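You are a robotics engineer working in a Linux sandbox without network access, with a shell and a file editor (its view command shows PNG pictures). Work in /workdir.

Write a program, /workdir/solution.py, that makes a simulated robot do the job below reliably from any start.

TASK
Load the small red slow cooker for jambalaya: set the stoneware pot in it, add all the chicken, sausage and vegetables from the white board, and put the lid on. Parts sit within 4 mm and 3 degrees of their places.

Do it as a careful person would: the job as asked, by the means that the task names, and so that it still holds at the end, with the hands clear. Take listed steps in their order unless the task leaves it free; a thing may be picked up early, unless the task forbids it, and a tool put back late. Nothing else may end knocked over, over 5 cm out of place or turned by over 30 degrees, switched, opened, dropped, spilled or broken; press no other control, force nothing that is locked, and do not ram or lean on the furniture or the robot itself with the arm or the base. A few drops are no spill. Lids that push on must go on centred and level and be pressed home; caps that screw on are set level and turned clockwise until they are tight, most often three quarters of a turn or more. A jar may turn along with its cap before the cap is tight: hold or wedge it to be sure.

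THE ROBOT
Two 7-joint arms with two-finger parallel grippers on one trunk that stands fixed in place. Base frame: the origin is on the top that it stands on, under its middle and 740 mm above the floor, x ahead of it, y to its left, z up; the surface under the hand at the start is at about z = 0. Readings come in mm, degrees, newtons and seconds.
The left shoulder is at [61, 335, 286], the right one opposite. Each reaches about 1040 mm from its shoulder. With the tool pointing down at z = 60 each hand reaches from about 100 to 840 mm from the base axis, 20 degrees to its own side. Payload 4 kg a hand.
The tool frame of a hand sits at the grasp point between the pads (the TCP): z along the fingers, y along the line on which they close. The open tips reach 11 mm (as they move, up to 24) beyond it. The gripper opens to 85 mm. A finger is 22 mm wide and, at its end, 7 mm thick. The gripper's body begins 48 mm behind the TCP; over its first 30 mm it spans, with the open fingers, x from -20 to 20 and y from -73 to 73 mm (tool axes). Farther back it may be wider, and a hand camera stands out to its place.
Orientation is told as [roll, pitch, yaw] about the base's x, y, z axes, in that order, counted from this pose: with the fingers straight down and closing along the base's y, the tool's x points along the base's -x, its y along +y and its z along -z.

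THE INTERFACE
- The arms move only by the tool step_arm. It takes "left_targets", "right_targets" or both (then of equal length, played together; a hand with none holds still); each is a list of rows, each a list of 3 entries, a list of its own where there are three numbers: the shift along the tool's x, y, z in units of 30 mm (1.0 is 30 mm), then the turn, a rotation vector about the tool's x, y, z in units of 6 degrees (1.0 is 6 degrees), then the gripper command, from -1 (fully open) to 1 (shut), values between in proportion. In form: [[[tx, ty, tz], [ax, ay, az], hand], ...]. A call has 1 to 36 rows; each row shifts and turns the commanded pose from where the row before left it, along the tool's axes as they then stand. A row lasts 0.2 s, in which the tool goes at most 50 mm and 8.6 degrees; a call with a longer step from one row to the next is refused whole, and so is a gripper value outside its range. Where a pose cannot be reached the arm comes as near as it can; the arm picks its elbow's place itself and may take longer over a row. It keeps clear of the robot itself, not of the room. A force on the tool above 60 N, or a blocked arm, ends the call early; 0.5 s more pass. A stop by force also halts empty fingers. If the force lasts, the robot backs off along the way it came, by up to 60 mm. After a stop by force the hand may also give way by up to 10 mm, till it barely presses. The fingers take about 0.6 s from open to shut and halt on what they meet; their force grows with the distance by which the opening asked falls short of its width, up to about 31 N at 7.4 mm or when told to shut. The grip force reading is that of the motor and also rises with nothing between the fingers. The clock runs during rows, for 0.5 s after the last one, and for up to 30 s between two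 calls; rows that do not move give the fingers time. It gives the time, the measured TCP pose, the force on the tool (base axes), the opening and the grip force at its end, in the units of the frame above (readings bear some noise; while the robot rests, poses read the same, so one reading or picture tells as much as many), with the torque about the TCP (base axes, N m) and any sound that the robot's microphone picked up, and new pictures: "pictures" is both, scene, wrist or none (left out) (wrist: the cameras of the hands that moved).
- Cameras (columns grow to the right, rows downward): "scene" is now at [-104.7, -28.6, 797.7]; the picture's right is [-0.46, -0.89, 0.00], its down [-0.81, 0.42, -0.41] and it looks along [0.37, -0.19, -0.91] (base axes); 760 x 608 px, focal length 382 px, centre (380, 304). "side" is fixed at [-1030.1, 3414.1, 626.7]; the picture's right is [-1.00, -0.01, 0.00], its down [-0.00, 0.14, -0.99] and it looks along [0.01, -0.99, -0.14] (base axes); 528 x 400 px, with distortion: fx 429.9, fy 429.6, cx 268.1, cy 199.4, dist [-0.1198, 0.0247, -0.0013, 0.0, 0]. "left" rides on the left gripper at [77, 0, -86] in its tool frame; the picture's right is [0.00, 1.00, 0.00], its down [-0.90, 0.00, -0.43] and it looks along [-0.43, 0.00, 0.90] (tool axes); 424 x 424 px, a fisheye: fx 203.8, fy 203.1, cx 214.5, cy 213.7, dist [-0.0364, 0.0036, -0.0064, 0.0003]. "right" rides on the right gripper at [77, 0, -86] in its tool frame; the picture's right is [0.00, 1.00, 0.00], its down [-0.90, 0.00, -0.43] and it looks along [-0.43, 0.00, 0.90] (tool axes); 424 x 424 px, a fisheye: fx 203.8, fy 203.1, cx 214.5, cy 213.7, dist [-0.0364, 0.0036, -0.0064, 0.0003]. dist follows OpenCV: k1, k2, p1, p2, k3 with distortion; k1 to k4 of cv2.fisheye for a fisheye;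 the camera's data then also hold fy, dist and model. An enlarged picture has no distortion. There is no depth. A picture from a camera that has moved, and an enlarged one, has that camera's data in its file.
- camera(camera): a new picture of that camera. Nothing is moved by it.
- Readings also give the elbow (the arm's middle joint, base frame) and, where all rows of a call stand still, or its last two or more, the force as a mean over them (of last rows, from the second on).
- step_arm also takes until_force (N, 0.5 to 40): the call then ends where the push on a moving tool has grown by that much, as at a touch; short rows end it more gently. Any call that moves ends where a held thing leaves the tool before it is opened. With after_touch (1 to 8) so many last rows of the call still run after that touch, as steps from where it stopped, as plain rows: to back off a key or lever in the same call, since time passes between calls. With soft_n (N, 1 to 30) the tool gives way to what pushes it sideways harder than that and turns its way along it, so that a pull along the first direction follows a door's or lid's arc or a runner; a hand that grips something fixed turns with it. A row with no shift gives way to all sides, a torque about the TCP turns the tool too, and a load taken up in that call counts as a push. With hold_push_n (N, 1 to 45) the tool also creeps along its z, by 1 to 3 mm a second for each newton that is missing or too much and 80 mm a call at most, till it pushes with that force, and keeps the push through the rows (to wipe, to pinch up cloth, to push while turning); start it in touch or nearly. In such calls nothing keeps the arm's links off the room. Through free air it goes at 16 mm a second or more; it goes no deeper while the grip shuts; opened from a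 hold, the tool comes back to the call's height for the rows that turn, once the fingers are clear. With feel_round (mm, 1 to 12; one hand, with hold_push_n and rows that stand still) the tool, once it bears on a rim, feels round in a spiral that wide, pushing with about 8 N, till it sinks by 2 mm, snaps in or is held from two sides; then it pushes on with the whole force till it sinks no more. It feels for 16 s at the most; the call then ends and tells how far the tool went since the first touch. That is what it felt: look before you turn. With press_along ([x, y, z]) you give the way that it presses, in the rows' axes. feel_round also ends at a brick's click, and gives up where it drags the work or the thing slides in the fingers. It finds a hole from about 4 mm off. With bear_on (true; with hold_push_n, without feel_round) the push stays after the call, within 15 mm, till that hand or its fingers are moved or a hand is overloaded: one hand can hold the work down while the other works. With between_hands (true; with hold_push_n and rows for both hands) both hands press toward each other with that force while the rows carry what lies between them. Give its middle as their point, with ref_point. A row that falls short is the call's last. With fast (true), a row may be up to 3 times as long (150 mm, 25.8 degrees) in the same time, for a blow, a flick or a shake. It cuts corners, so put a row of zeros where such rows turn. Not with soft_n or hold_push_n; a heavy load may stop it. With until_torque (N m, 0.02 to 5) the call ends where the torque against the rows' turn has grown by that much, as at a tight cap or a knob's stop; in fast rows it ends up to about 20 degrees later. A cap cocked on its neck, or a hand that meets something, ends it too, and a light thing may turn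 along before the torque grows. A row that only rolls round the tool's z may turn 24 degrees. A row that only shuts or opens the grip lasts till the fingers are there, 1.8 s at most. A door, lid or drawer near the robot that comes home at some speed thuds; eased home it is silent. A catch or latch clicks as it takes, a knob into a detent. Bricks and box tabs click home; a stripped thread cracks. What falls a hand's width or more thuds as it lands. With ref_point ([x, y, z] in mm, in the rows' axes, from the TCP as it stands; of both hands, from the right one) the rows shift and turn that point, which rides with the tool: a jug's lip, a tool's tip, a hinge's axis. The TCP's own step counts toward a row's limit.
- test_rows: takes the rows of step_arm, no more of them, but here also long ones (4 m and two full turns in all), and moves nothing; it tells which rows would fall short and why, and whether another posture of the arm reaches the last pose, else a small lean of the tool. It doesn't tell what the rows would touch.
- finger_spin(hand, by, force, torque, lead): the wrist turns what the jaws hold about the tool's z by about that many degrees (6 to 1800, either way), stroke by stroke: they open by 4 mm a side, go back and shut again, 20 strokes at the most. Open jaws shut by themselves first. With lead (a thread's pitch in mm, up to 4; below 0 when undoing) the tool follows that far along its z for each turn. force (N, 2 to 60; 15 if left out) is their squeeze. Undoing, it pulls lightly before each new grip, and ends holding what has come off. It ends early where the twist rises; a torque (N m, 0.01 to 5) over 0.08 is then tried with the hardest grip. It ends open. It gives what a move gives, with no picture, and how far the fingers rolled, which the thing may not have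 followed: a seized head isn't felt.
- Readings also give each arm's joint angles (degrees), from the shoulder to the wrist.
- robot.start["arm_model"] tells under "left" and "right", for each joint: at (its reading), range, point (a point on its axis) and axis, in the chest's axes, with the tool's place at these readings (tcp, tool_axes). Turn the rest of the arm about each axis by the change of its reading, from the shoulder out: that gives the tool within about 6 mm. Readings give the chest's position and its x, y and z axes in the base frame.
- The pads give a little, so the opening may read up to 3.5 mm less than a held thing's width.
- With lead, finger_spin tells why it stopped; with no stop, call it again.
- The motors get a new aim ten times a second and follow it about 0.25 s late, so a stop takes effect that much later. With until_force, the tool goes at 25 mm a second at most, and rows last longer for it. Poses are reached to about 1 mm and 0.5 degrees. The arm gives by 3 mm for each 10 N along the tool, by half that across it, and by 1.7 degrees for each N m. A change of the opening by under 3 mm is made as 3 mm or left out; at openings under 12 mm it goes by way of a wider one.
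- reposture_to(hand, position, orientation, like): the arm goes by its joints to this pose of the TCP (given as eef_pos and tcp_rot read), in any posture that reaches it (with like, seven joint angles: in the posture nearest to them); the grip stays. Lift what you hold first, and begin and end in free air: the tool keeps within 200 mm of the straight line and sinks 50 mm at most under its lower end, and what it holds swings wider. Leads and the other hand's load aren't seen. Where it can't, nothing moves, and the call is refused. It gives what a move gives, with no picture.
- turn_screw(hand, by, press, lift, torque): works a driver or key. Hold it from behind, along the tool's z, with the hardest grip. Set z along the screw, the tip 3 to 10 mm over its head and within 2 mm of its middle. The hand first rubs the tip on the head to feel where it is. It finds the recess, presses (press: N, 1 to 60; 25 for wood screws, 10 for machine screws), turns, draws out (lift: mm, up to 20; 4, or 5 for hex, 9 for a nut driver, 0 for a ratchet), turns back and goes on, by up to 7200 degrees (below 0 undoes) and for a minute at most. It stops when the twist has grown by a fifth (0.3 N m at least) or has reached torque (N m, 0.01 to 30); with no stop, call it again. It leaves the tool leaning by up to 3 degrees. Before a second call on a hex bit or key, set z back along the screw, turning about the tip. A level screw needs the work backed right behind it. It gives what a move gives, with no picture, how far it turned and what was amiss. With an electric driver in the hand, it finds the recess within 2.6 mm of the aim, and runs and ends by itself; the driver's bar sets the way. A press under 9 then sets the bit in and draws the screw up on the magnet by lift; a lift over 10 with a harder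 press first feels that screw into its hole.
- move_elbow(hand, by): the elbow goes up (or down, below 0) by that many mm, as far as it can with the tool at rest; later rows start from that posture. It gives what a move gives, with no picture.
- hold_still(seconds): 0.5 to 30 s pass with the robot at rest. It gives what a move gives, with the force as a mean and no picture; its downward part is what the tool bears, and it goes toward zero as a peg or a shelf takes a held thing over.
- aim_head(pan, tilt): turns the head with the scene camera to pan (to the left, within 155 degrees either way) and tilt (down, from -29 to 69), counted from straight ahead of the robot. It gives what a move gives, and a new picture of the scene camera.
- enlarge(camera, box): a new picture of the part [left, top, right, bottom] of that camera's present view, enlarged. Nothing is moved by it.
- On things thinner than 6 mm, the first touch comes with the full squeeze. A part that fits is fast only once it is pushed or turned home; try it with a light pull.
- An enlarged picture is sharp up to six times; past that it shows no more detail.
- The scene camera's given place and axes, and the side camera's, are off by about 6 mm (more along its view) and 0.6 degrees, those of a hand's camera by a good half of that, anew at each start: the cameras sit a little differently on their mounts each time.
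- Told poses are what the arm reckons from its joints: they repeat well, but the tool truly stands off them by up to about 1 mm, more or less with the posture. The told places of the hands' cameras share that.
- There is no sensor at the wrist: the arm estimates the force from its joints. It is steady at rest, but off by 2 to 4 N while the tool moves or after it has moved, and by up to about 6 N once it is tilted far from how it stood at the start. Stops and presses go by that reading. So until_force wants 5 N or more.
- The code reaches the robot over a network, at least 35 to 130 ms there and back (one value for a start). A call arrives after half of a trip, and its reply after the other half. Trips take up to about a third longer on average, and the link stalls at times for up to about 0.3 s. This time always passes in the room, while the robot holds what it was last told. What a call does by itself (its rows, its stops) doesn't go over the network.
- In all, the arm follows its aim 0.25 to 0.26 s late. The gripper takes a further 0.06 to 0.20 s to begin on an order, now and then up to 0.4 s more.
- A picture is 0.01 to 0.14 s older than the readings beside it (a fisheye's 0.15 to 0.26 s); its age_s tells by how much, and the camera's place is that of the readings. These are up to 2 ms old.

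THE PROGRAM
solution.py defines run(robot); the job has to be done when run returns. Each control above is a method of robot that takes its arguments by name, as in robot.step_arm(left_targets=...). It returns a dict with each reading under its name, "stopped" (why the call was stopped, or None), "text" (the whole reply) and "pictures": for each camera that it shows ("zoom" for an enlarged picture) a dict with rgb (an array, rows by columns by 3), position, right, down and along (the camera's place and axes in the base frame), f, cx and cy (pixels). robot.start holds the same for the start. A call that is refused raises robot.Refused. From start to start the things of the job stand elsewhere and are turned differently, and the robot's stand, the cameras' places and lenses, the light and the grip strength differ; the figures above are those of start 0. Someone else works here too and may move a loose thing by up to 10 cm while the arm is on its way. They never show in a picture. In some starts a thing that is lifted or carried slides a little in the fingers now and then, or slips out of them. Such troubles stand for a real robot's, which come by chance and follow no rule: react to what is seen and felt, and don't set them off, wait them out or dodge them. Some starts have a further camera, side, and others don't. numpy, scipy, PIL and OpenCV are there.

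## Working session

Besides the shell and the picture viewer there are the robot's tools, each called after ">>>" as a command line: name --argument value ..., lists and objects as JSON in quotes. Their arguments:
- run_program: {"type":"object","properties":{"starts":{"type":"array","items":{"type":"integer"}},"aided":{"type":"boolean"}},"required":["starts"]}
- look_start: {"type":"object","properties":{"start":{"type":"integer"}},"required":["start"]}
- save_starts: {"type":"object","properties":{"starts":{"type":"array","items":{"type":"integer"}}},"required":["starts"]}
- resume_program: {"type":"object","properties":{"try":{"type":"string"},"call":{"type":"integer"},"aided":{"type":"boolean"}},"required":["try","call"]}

Start 0 reads:
time_s: 0.0
left_eef_pos: [345.2, 149.7, 384.8]
left_tcp_rot: [0.0, 0.0, 0.1]
left_force: [0.0, 0.0, 0.0]
left_moment: [0.0, 0.0, 0.0]
left_gripper_width: 85.1
left_grasp_force: 0.1
left_joint angles: [10.7, 4.2, -23.2, 88.3, 1.6, 87.9, 146.0]
left_elbow: [88.0, 330.9, 705.9]
right_eef_pos: [490.4, -233.9, 322.1]
right_tcp_rot: [0.0, -0.1, 0.1]
right_force: [0.0, 0.0, 0.0]
right_moment: [0.0, 0.0, 0.0]
right_gripper_width: 85.1
right_grasp_force: 0.2
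right_joint angles: [-25.5, 30.1, -63.5, 80.4, 26.8, 85.5, 143.3]
right_elbow: [242.1, -427.0, 652.9]
chest position: [0.1, -0.1, 285.9]
chest axes: [[1.0, 0.0004, 0.0], [-0.0004, 1.0, 0.0], [0.0, 0.0, 1.0]]
head pan, tilt: [-27.3, 65.7]
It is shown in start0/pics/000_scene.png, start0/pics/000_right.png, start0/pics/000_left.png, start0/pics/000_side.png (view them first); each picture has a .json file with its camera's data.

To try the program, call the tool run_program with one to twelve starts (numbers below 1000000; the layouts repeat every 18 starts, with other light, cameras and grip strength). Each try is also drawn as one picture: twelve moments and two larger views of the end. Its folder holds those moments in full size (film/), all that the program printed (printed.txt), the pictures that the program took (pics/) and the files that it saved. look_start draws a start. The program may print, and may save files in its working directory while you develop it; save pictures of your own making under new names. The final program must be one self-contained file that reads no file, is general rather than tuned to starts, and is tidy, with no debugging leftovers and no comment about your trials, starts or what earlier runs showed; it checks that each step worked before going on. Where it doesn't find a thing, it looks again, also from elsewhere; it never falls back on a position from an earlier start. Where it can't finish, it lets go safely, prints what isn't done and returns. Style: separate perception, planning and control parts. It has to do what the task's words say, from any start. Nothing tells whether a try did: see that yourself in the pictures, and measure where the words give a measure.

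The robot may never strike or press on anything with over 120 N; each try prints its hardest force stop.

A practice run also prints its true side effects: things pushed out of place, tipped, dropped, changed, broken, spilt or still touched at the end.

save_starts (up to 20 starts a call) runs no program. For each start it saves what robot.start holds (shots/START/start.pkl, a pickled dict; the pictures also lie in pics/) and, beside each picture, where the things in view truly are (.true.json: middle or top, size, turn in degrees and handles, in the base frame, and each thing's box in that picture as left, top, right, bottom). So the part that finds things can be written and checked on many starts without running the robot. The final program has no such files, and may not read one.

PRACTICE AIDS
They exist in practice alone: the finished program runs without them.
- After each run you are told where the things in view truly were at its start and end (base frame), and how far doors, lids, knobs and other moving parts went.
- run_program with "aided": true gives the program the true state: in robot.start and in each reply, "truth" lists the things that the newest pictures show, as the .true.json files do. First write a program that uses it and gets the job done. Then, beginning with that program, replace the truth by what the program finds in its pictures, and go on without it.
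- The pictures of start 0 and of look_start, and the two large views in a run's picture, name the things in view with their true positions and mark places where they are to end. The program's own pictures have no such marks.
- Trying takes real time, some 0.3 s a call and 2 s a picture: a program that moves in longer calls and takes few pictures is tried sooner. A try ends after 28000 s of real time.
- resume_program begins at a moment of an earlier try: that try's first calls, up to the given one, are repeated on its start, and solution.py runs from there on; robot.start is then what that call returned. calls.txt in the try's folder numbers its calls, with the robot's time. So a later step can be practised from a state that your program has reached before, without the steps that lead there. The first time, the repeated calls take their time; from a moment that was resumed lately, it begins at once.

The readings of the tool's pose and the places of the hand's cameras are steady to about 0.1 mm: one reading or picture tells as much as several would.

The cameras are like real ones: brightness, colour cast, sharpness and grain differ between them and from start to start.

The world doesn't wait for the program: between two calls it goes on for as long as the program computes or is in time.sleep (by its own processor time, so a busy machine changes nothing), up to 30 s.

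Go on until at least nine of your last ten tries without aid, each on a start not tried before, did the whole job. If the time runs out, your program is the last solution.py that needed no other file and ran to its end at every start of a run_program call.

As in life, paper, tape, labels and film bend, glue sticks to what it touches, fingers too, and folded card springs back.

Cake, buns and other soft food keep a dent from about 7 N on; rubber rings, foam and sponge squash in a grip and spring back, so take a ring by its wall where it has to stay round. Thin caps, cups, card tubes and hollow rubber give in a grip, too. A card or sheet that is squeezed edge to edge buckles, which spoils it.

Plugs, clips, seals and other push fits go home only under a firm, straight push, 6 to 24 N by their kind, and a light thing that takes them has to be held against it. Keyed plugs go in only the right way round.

```bash
cd /workdir; ls -laR . | head -50; cat start0/pics/*.json; nproc; free -g; python3 -c "import cv2, scipy, numpy; print(cv2.__version__, scipy.__version__, numpy.__version__)"
```

```text
.:
total 16
drwxr-xr-x  4 agent agent 4096 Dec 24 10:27 .
drwxr-xr-x 22 root  root  4096 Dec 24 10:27 ..
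drwxr-xr-x  2 agent agent 4096 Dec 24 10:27 pics
drwxr-xr-x  3 agent agent 4096 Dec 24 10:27 start0

./pics:
total 8
drwxr-xr-x 2 agent agent 4096 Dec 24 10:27 .
drwxr-xr-x 4 agent agent 4096 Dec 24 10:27 ..

./start0:
total 12
drwxr-xr-x 3 agent agent 4096 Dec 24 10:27 .
drwxr-xr-x 4 agent agent 4096 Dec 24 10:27 ..
drwxr-xr-x 2 agent agent 4096 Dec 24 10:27 pics

./start0/pics:
total 1388
drwxr-xr-x 2 agent agent   4096 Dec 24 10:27 .
drwxr-xr-x 3 agent agent   4096 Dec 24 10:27 ..
-rw-r--r-- 1 agent agent    268 Jan  1  1970 000_left.json
-rw-r--r-- 1 agent agent 244528 Jan  1  1970 000_left.png
-rw-r--r-- 1 agent agent    267 Jan  1  1970 000_right.json
-rw-r--r-- 1 agent agent 234324 Jan  1  1970 000_right.png
-rw-r--r-- 1 agent agent    197 Jan  1  1970 000_scene.json
-rw-r--r-- 1 agent agent 600013 Jan  1  1970 000_scene.png
-rw-r--r-- 1 agent agent    273 Jan  1  1970 000_side.json
-rw-r--r-- 1 agent agent 311204 Jan  1  1970 000_side.png
{"position": [269.2, 149.7, 470.6], "right": [-0.0023, 1.0, 0.0013], "down": [0.9029, 0.0015, 0.4298], "along": [0.4298, 0.0022, -0.903], "f": 203.8, "cx": 214.5, "cy": 213.7, "fy": 203.1, "dist": [-0.0364, 0.0036, -0.0064, 0.0003], "model": "fisheye", "age_s": 0.204}{"position": [413.3, -233.7, 408.4], "right": [-0.0027, 1.0, 0.002], "down": [0.9023, 0.0016, 0.4312], "along": [0.4312, 0.003, -0.9023], "f": 203.8, "cx": 214.5, "cy": 213.7, "fy": 203.1, "dist": [-0.0364, 0.0036, -0.0064, 0.0003], "model": "fisheye", "age_s": 0.17}{"position": [-104.7, -28.6, 797.7], "right": [-0.4585, -0.8887, 0.0], "down": [-0.8099, 0.4179, -0.4117], "along": [0.3659, -0.1888, -0.9113], "f": 381.9, "cx": 380.0, "cy": 304.0, "age_s": 0.038}{"position": [-1030.1, 3414.1, 626.7], "right": [-0.9999, -0.0132, 0.0], "down": [-0.0018, 0.139, -0.9903],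 "along": [0.0131, -0.9902, -0.139], "f": 429.9, "cx": 268.1, "cy": 199.4, "fy": 429.6, "dist": [-0.1198, 0.0247, -0.0013, 0.0, 0], "model": "radial", "age_s": 0.026}2
               total        used        free      shared  buff/cache   available
Mem:               3           0           3           0           0           3
Swap:              0           0           0
4.12.0 1.16.1 2.3.5
```

View /workdir/start0/pics/000_scene.png

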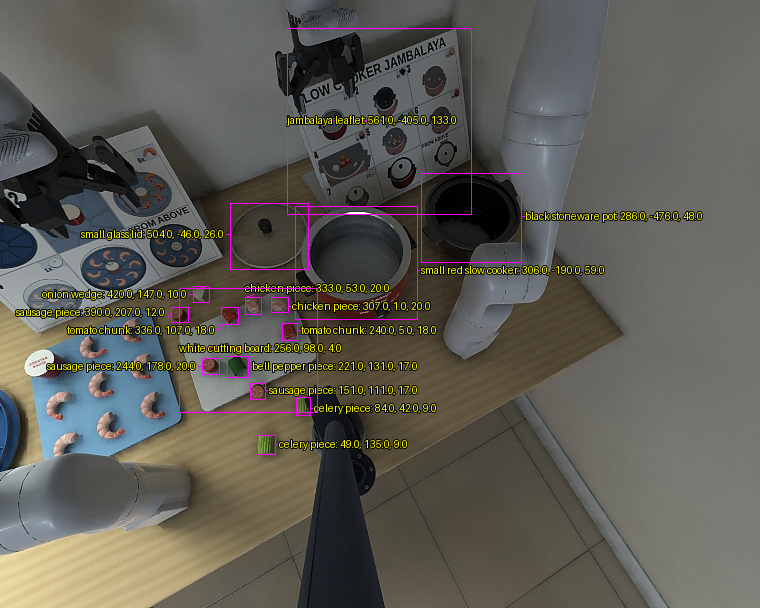

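View /workdir/start0/pics/000_right.png

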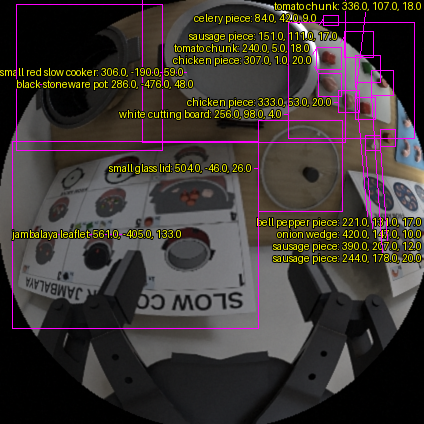

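View /workdir/start0/pics/000_left.png

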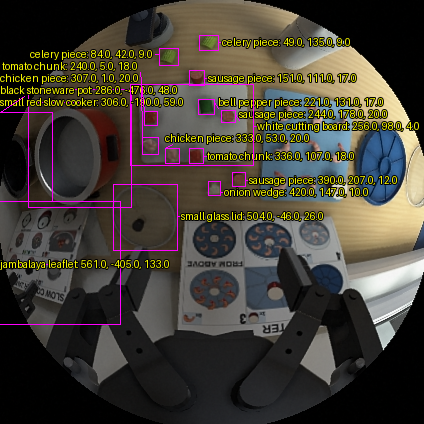

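View /workdir/start0/pics/000_side.png

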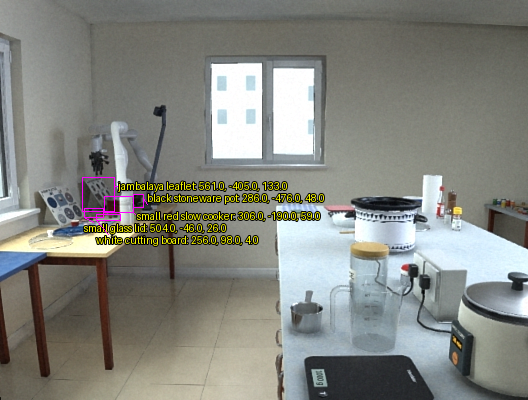

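>>> save_starts --starts '[0,1,2,3,4,5,6,7,8,9,10,11,12,13,14,15,16,17]'

```text
shots/0: start.pkl, pics/000_scene.true.json, pics/000_right.true.json, pics/000_left.true.json, pics/000_side.true.json
shots/1: start.pkl, pics/000_scene.true.json, pics/000_right.true.json, pics/000_left.true.json, pics/000_side.true.json
shots/2: start.pkl, pics/000_scene.true.json, pics/000_right.true.json, pics/000_left.true.json, pics/000_side.true.json
shots/3: start.pkl, pics/000_scene.true.json, pics/000_right.true.json, pics/000_left.true.json, pics/000_side.true.json
shots/4: start.pkl, pics/000_scene.true.json, pics/000_right.true.json, pics/000_left.true.json, pics/000_side.true.json
shots/5: start.pkl, pics/000_scene.true.json, pics/000_right.true.json, pics/000_left.true.json, pics/000_side.true.json
shots/6: start.pkl, pics/000_scene.true.json, pics/000_right.true.json, pics/000_left.true.json, pics/000_side.true.json
shots/7: start.pkl, pics/000_scene.true.json, pics/000_right.true.json, pics/000_left.true.json, pics/000_side.true.json
shots/8: start.pkl, pics/000_scene.true.json, pics/000_right.true.json, pics/000_left.true.json, pics/000_side.true.json
shots/9: start.pkl, pics/000_scene.true.json, pics/000_right.true.json, pics/000_left.true.json, pics/000_side.true.json
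shots/10: start.pkl, pics/000_scene.true.json, pics/000_right.true.json, pics/000_left.true.json, pics/000_side.true.json
shots/11: start.pkl, pics/000_scene.true.json, pics/000_right.true.json, pics/000_left.true.json, pics/000_side.true.json
shots/12: start.pkl, pics/000_scene.true.json, pics/000_right.true.json, pics/000_left.true.json, pics/000_side.true.json
shots/13: start.pkl, pics/000_scene.true.json, pics/000_right.true.json, pics/000_left.true.json, pics/000_side.true.json
shots/14: start.pkl, pics/000_scene.true.json, pics/000_right.true.json, pics/000_left.true.json, pics/000_side.true.json
shots/15: start.pkl, pics/000_scene.true.json, pics/000_right.true.json, pics/000_left.true.json, pics/000_side.true.json
shots/16: start.pkl, pics/000_scene.true.json, pics/000_right.true.json, pics/000_left.true.json, pics/000_side.true.json
shots/17: start.pkl, pics/000_scene.true.json, pics/000_right.true.json, pics/000_left.true.json, pics/000_side.true.json
```

```bash
cd /workdir; ls -R shots/0 shots/1; cat shots/0/pics/000_scene.true.json; echo; python3 -c "
import pickle
s=pickle.load(open('shots/0/start.pkl','rb'))
for k,v in s.items():
    if k=='pictures':
        for c,p in v.items(): print(c,{a:(b if a!='rgb' else b.shape) for a,b in p.items()})
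    else: print(k,v)
"
```

```text
shots/0:
pics
start.pkl

shots/0/pics:
000_left.json
000_left.png
000_left.true.json
000_right.json
000_right.png
000_right.true.json
000_scene.json
000_scene.png
000_scene.true.json
000_side.json
000_side.png
000_side.true.json

shots/1:
pics
start.pkl

shots/1/pics:
000_left.json
000_left.png
000_left.true.json
000_right.json
000_right.png
000_right.true.json
000_scene.json
000_scene.png
000_scene.true.json
000_side.json
000_side.png
000_side.true.json
{"time_s": 0.0, "things": [{"name": "small red slow cooker", "centre": [306.0, -190.0, 59.0], "size": [268.0, 240.0, 118.0], "yaw": -90.0, "tilt": 0, "foot_top_z": [0.0, 118.0], "box": [295, 206, 417, 319]}, {"name": "black stoneware pot", "centre": [286.0, -476.0, 48.0], "size": [254.0, 216.0, 96.0], "yaw": -84.0, "tilt": 0, "foot_top_z": [0.0, 96.0], "handles": [[273.0, -359.0, 91.0], [299.0, -593.0, 91.0]], "box": [421, 173, 521, 262]}, {"name": "chicken piece", "centre": [333.0, 53.0, 20.0], "size": [34.0, 29.0, 24.0], "yaw": -175.0, "tilt": 0, "foot_top_z": [8.0, 33.0], "box": [245, 297, 261, 314]}, {"name": "chicken piece", "centre": [307.0, 1.0, 20.0], "size": [34.0, 29.0, 24.0], "yaw": -146.0, "tilt": 0, "foot_top_z": [8.0, 33.0], "box": [271, 297, 288, 312]}, {"name": "tomato chunk", "centre": [336.0, 107.0, 18.0], "size": [30.0, 27.0, 21.0], "yaw": 9.0, "tilt": 0, "foot_top_z": [8.0, 29.0], "box": [221, 307, 238, 324]}, {"name": "tomato chunk", "centre": [240.0, 5.0, 18.0], "size": [30.0, 27.0, 21.0], "yaw": 173.0, "tilt": 0, "foot_top_z": [8.0, 29.0], "box": [282, 323, 297, 340]}, {"name": "celery piece", "centre": [84.0, 42.0, 9.0], "size": [32.0, 30.0, 18.0], "yaw": 159.0, "tilt": 0, "foot_top_z": [0.0, 18.0], "box": [296, 397, 310, 415]}, {"name": "celery piece", "centre":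 [49.0, 135.0, 9.0], "size": [32.0, 30.0, 18.0], "yaw": 154.0, "tilt": 0, "foot_top_z": [0.0, 18.0], "box": [257, 435, 275, 454]}, {"name": "bell pepper piece", "centre": [221.0, 131.0, 17.0], "size": [32.0, 30.0, 18.0], "yaw": 9.0, "tilt": 0, "foot_top_z": [8.0, 26.0], "box": [227, 356, 248, 377]}, {"name": "onion wedge", "centre": [420.0, 147.0, 10.0], "size": [31.0, 29.0, 21.0], "yaw": 121.0, "tilt": 0, "foot_top_z": [0.0, 21.0], "box": [193, 286, 209, 302]}, {"name": "sausage piece", "centre": [151.0, 111.0, 17.0], "size": [28.0, 28.0, 24.0], "yaw": 82.0, "tilt": 24, "foot_top_z": [-1.0, 34.0], "box": [250, 383, 265, 399]}, {"name": "sausage piece", "centre": [390.0, 207.0, 12.0], "size": [28.0, 28.0, 24.0], "yaw": -101.0, "tilt": 0, "foot_top_z": [0.0, 24.0], "box": [171, 307, 188, 322]}, {"name": "sausage piece", "centre": [244.0, 178.0, 20.0], "size": [28.0, 28.0, 24.0], "yaw": -101.0, "tilt": 0, "foot_top_z": [8.0, 32.0], "box": [202, 358, 219, 374]}, {"name": "small glass lid", "centre": [504.0, -46.0, 26.0], "size": [192.0, 192.0, 51.0], "yaw": -95.0, "tilt": 0, "foot_top_z": [0.0, 51.0], "handles": [[504.0, -46.0, 43.0]], "box": [230, 203, 308, 269]}, {"name": "jambalaya leaflet", "centre": [561.0, -405.0, 133.0], "size": [420.0, 193.0, 265.0], "yaw": -86.0, "tilt": 0, "foot_top_z": [0.0, 265.0], "box": [287, 28, 471, 214]}, {"name": "white cutting board", "centre": [256.0, 98.0, 4.0], "size": [250.0, 190.0, 8.0], "yaw": -90.0, "tilt": 0, "foot_top_z": [0.0, 8.0], "box": [179, 288, 317, 412]}]}
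stopped None
text time_s: 0.0
left_eef_pos: [345.2, 149.7, 384.8]
left_tcp_rot: [0.0, 0.0, 0.1]
left_force: [0.0, 0.0, 0.0]
left_moment: [0.0, 0.0, 0.0]
left_gripper_width: 85.1
left_grasp_force: 0.1
left_joint angles: [10.7, 4.2, -23.2, 88.3, 1.6, 87.9, 146.0]
left_elbow: [88.0, 330.9, 705.9]
right_eef_pos: [490.4, -233.9, 322.1]
right_tcp_rot: [0.0, -0.1, 0.1]
right_force: [0.0, 0.0, 0.0]
right_moment: [0.0, 0.0, 0.0]
right_gripper_width: 85.1
right_grasp_force: 0.2
right_joint angles: [-25.5, 30.1, -63.5, 80.4, 26.8, 85.5, 143.3]
right_elbow: [242.1, -427.0, 652.9]
chest position: [0.1, -0.1, 285.9]
chest axes: [[1.0, 0.0004, 0.0], [-0.0004, 1.0, 0.0], [0.0, 0.0, 1.0]]
head pan, tilt: [-27.3, 65.7]
time_s 0.0
left_eef_pos [345.2, 149.7, 384.8]
left_tcp_rot [0.0, 0.0, 0.1]
left_force [0.0, 0.0, 0.0]
left_moment [0.0, 0.0, 0.0]
left_gripper_width 85.1
left_grasp_force 0.1
left_joint angles [10.7, 4.2, -23.2, 88.3, 1.6, 87.9, 146.0]
left_elbow [88.0, 330.9, 705.9]
right_eef_pos [490.4, -233.9, 322.1]
right_tcp_rot [0.0, -0.1, 0.1]
right_force [0.0, 0.0, 0.0]
right_moment [0.0, 0.0, 0.0]
right_gripper_width 85.1
right_grasp_force 0.2
right_joint angles [-25.5, 30.1, -63.5, 80.4, 26.8, 85.5, 143.3]
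right_elbow [242.1, -427.0, 652.9]
chest position [0.1, -0.1, 285.9]
chest axes [[1.0, 0.0004, 0.0], [-0.0004, 1.0, 0.0], [0.0, 0.0, 1.0]]
head pan, tilt [-27.3, 65.7]
scene {'position': array([-104.7,  -28.6,  797.7]), 'right': array([-0.4585, -0.8887,  0.    ]), 'down': array([-0.8099,  0.4179, -0.4117]), 'along': array([ 0.3659, -0.1888, -0.9113]), 'f': 381.9, 'cx': 380.0, 'cy': 304.0, 'age_s': 0.038, 'rgb': (608, 760, 3)}
right {'position': array([ 413.3, -233.7,  408.4]), 'right': array([-0.0027,  1.    ,  0.002 ]), 'down': array([0.9023, 0.0016, 0.4312]), 'along': array([ 0.4312,  0.003 , -0.9023]), 'f': 203.8, 'cx': 214.5, 'cy': 213.7, 'fy': 203.1, 'dist': array([-0.0364,  0.0036, -0.0064,  0.0003]), 'model': 'fisheye', 'age_s': 0.17, 'rgb': (424, 424, 3)}
left {'position': array([269.2, 149.7, 470.6]), 'right': array([-0.0023,  1.    ,  0.0013]), 'down': array([0.9029, 0.0015, 0.4298]), 'along': array([ 0.4298,  0.0022, -0.903 ]), 'f': 203.8, 'cx': 214.5, 'cy': 213.7, 'fy': 203.1, 'dist': array([-0.0364,  0.0036, -0.0064,  0.0003]), 'model': 'fisheye', 'age_s': 0.204, 'rgb': (424, 424, 3)}
side {'position': array([-1030.1,  3414.1,   626.7]), 'right': array([-0.9999, -0.0132,  0.    ]), 'down': array([-0.0018,  0.139 , -0.9903]), 'along': array([ 0.0131, -0.9902, -0.139 ]), 'f': 429.9, 'cx': 268.1, 'cy': 199.4, 'fy': 429.6, 'dist': array([-0.1198,  0.0247, -0.0013,  0.    ,  0.    ]), 'model': 'radial', 'age_s': 0.026, 'rgb': (400, 528, 3)}
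arm_model {'left': {'at': [10.71, 4.15, -23.24, 88.29, 1.63, 87.91, 145.98], 'range': [[-175.0, 175.0], [-126.0, 126.0], [-175.0, 175.0], [2.0, 145.0], [-175.0, 175.0], [-117.0, 117.0], [-175.0, 175.0]], 'point': [[60.0, 330.0, -128.3], [61.0, 335.3, 0.0], [77.2, 338.7, 209.9], [88.6, 330.6, 419.9], [257.8, 209.0, 412.4], [345.5, 149.7, 408.5], [345.4, 149.6, 241.1]], 'axis': [[0.0, 0.0, -1.0], [0.1858, 0.9826, 0.0], [0.0712, -0.0135, 0.9974], [0.5574, 0.8298, -0.0286], [0.8289, -0.5581, -0.0367], [0.5585, 0.8295, -0.0002], [-0.0004, 0.0, -1.0]], 'slides': [False, False, False, False, False, False, False], 'tcp': [345.3, 149.6, 99.0], 'tool_axes': [[-1.0, -0.0012, 0.0004], [-0.0012, 1.0, 0.0], [-0.0004, 0.0, -1.0]]}, 'right': {'at': [-25.51, 30.08, -63.49, 80.45, 26.78, 85.51, 143.35], 'range': [[-175.0, 175.0], [-126.0, 126.0], [-175.0, 175.0], [2.0, 145.0], [-175.0, 175.0], [-117.0, 117.0], [-175.0, 175.0]], 'point': [[60.0, -330.0, -128.3], [57.7, -334.9, 0.0], [150.1, -386.0, 182.1], [242.1, -426.7, 367.0], [405.3, -297.7, 353.8], [489.8, -234.3, 345.6], [490.0, -234.2, 178.2]], 'axis': [[0.0, 0.0, 1.0], [0.4306, 0.9025, 0.0], [-0.4524, 0.2158, -0.8653], [-0.5067, 0.7362, 0.4486], [-0.7988, -0.5967, 0.077], [-0.5985, 0.8011, -0.0007], [-0.0014, -0.0002, 1.0]], 'slides': [False, False, False, False, False, False, False], 'tcp': [490.2, -234.1, 36.1], 'tool_axes': [[-1.0, -0.0019, -0.0014], [-0.0019, 1.0, 0.0002], [0.0014, 0.0002, -1.0]]}}
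```

```bash
cd /workdir; cat > summ.py <<'E'
import json,glob,pickle,sys
for s in map(int,sys.argv[1:]):
    things={}
    for f in sorted(glob.glob(f'shots/{s}/pics/*.true.json')):
        for t in json.load(open(f))['things']:
            things[(t['name'],tuple(t['centre']))]=t
    st=pickle.load(open(f'shots/{s}/start.pkl','rb'))
    print('=== start',s,'L',st['left_eef_pos'],st['left_tcp_rot'],'R',st['right_eef_pos'],st['right_tcp_rot'],'head',st['head pan, tilt'],list(st['pictures']), st['pictures']['scene']['f'],st['pictures']['scene']['position'])
    for (n,c),t in sorted(things.items()):
        print('   ',n,c,t['size'],t['yaw'],t['tilt'],t['foot_top_z'],t.get('handles',''))
E
python3 summ.py 1 2 3 4 5 6
```

```text
Traceback (most recent call last):
  File "/workdir/summ.py", line 8, in <module>
    print('=== start',s,'L',st['left_eef_pos'],st['left_tcp_rot'],'R',st['right_eef_pos'],st['right_tcp_rot'],'head',st['head pan, tilt'],list(st['pictures']), st['pictures']['scene']['f'],st['pictures']['scene']['position'])
                                                                                                                     ~~^^^^^^^^^^^^^^^^^^
KeyError: 'head pan, tilt'
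```

```bash
cd /workdir; cat > mont.py <<'E'
import sys,cv2,numpy as np
out=sys.argv[1]; cols=int(sys.argv[2]); sc=float(sys.argv[3])
ims=[cv2.imread(f) for f in sys.argv[4:]]
ims=[cv2.resize(i,None,fx=sc,fy=sc,interpolation=cv2.INTER_CUBIC if sc>1 else cv2.INTER_AREA) for i in ims]
h=max(i.shape[0] for i in ims); w=max(i.shape[1] for i in ims)
rows=(len(ims)+cols-1)//cols
M=np.zeros((rows*h,cols*w,3),np.uint8)
for k,i in enumerate(ims):
    r,c=divmod(k,cols); M[r*h:r*h+i.shape[0],c*w:c*w+i.shape[1]]=i
cv2.imwrite(out,M)
E
mkdir -p v; python3 mont.py v/a.png 2 1 shots/{0,1,2,3}/pics/000_scene.png;python3 mont.py v/b.png 2 1 shots/{4,5,6,7}/pics/000_scene.png; python3 mont.py v/c.png 2 1 shots/{8,9,10,11}/pics/000_scene.png; python3 mont.py v/d.png 2 1 shots/{12,13,14,15,16,17}/pics/000_scene.png
```

```text
(no output)
```

View /workdir/v/a.png

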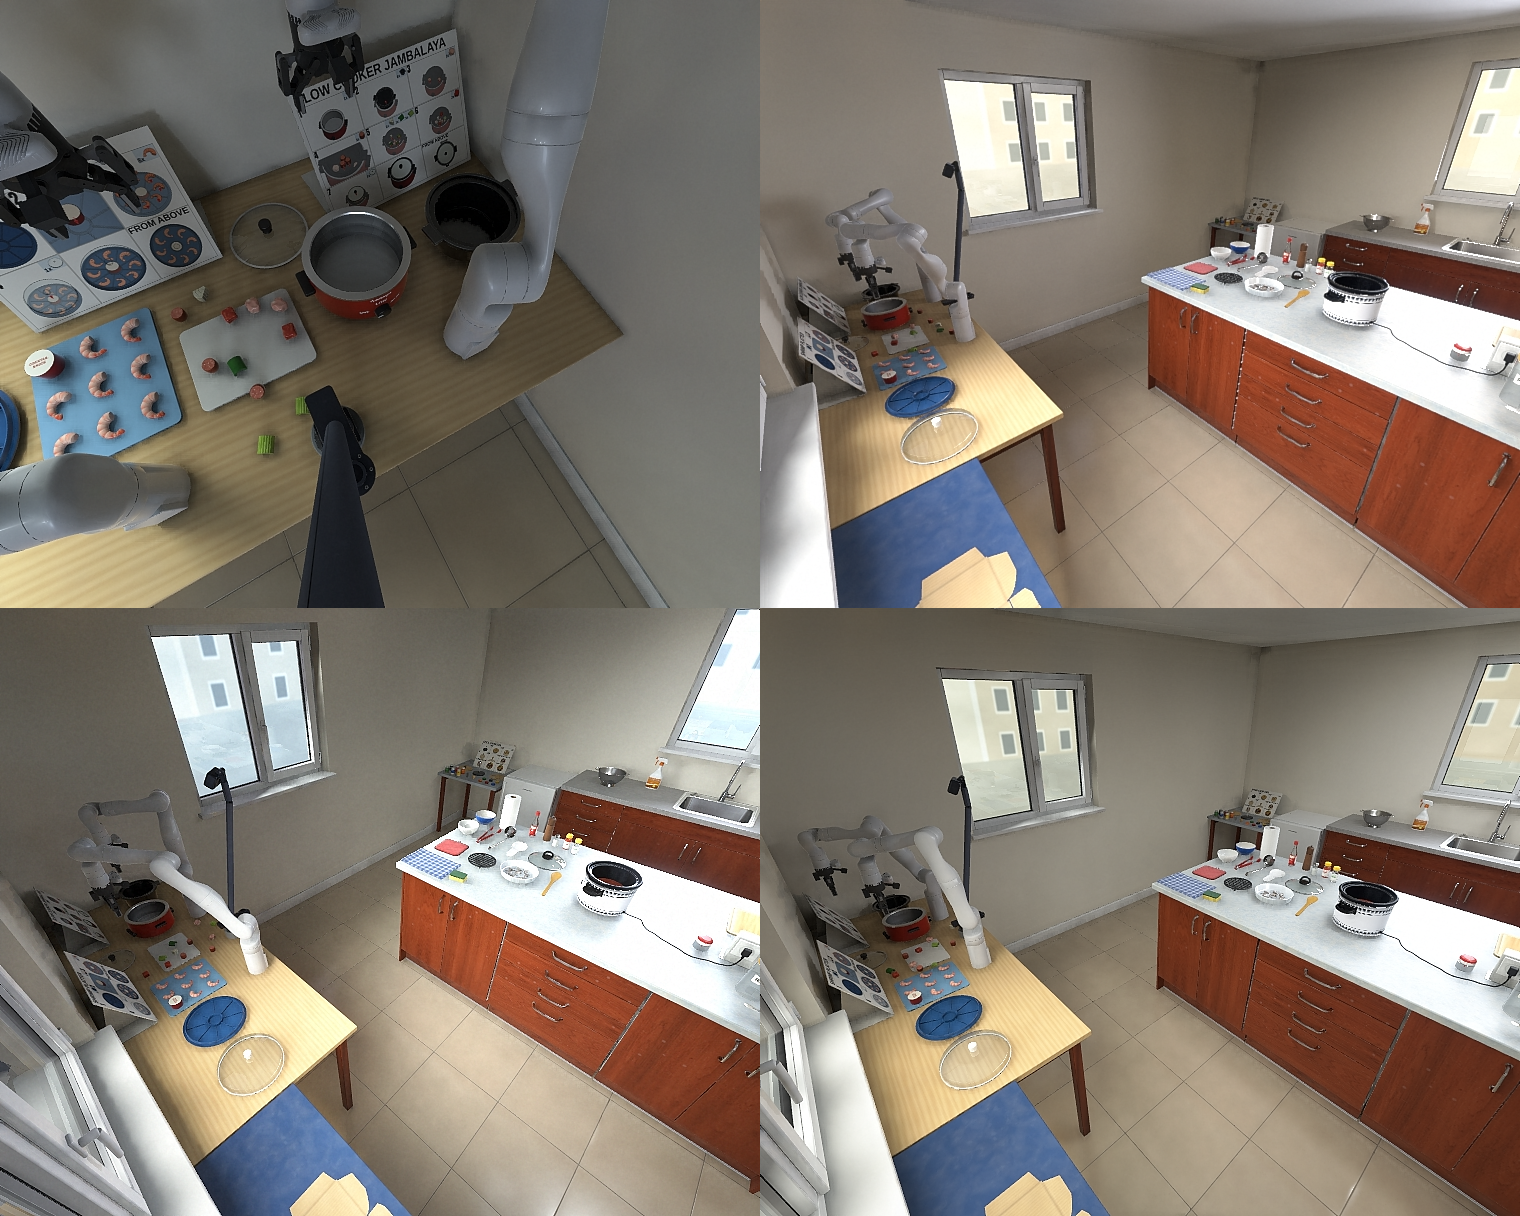

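```bash
cd /workdir; sed -i "s/st\['head pan, tilt'\]/st.get('head pan, tilt')/" summ.py; python3 summ.py 1 2 3 4 5 6 | cut -c1-250
```

```text
=== start 1 L [387.5, 247.6, 336.3] [0.0, -0.1, 0.1] R [427.9, -167.9, 305.9] [0.0, -0.1, 0.1] head None ['scene', 'right', 'left', 'side'] 376.5 [ 492.2 2342.1 1068.6]
    bell pepper piece (144.0, 157.0, 9.0) [32.0, 30.0, 18.0] -33.0 0 [0.0, 18.0] 
    black stoneware pot (320.0, -481.0, 48.0) [254.0, 216.0, 96.0] -138.0 0 [0.0, 96.0] [[407.0, -401.0, 91.0], [233.0, -560.0, 91.0]]
    celery piece (269.0, 108.0, 17.0) [32.0, 30.0, 18.0] 108.0 0 [8.0, 26.0] 
    celery piece (315.0, 300.0, 14.0) [32.0, 30.0, 18.0] 143.0 14 [0.0, 28.0] 
    chicken piece (262.0, 32.0, 20.0) [34.0, 29.0, 24.0] 78.0 0 [8.0, 33.0] 
    chicken piece (358.0, 97.0, 20.0) [34.0, 29.0, 24.0] 115.0 0 [8.0, 33.0] 
    jambalaya leaflet (634.0, -331.0, 133.0) [420.0, 193.0, 265.0] -90.0 0 [0.0, 265.0] 
    onion wedge (138.0, 90.0, 10.0) [31.0, 29.0, 21.0] -171.0 0 [0.0, 21.0] 
    sausage piece (102.0, 229.0, 12.0) [28.0, 28.0, 24.0] -134.0 0 [0.0, 24.0] 
    sausage piece (159.0, 9.0, 12.0) [28.0, 28.0, 24.0] 48.0 0 [0.0, 24.0] 
    sausage piece (177.0, -172.0, 12.0) [28.0, 28.0, 24.0] 61.0 0 [0.0, 24.0] Traceback (most recent call last):
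  File "/workdir/summ.py", line 10, in <module>
    print('   ',n,c,t['size'],t['yaw'],t['tilt'],t['foot_top_z'],t.get('handles',''))
                    ~^^^^^^^^
KeyError: 'size'
```

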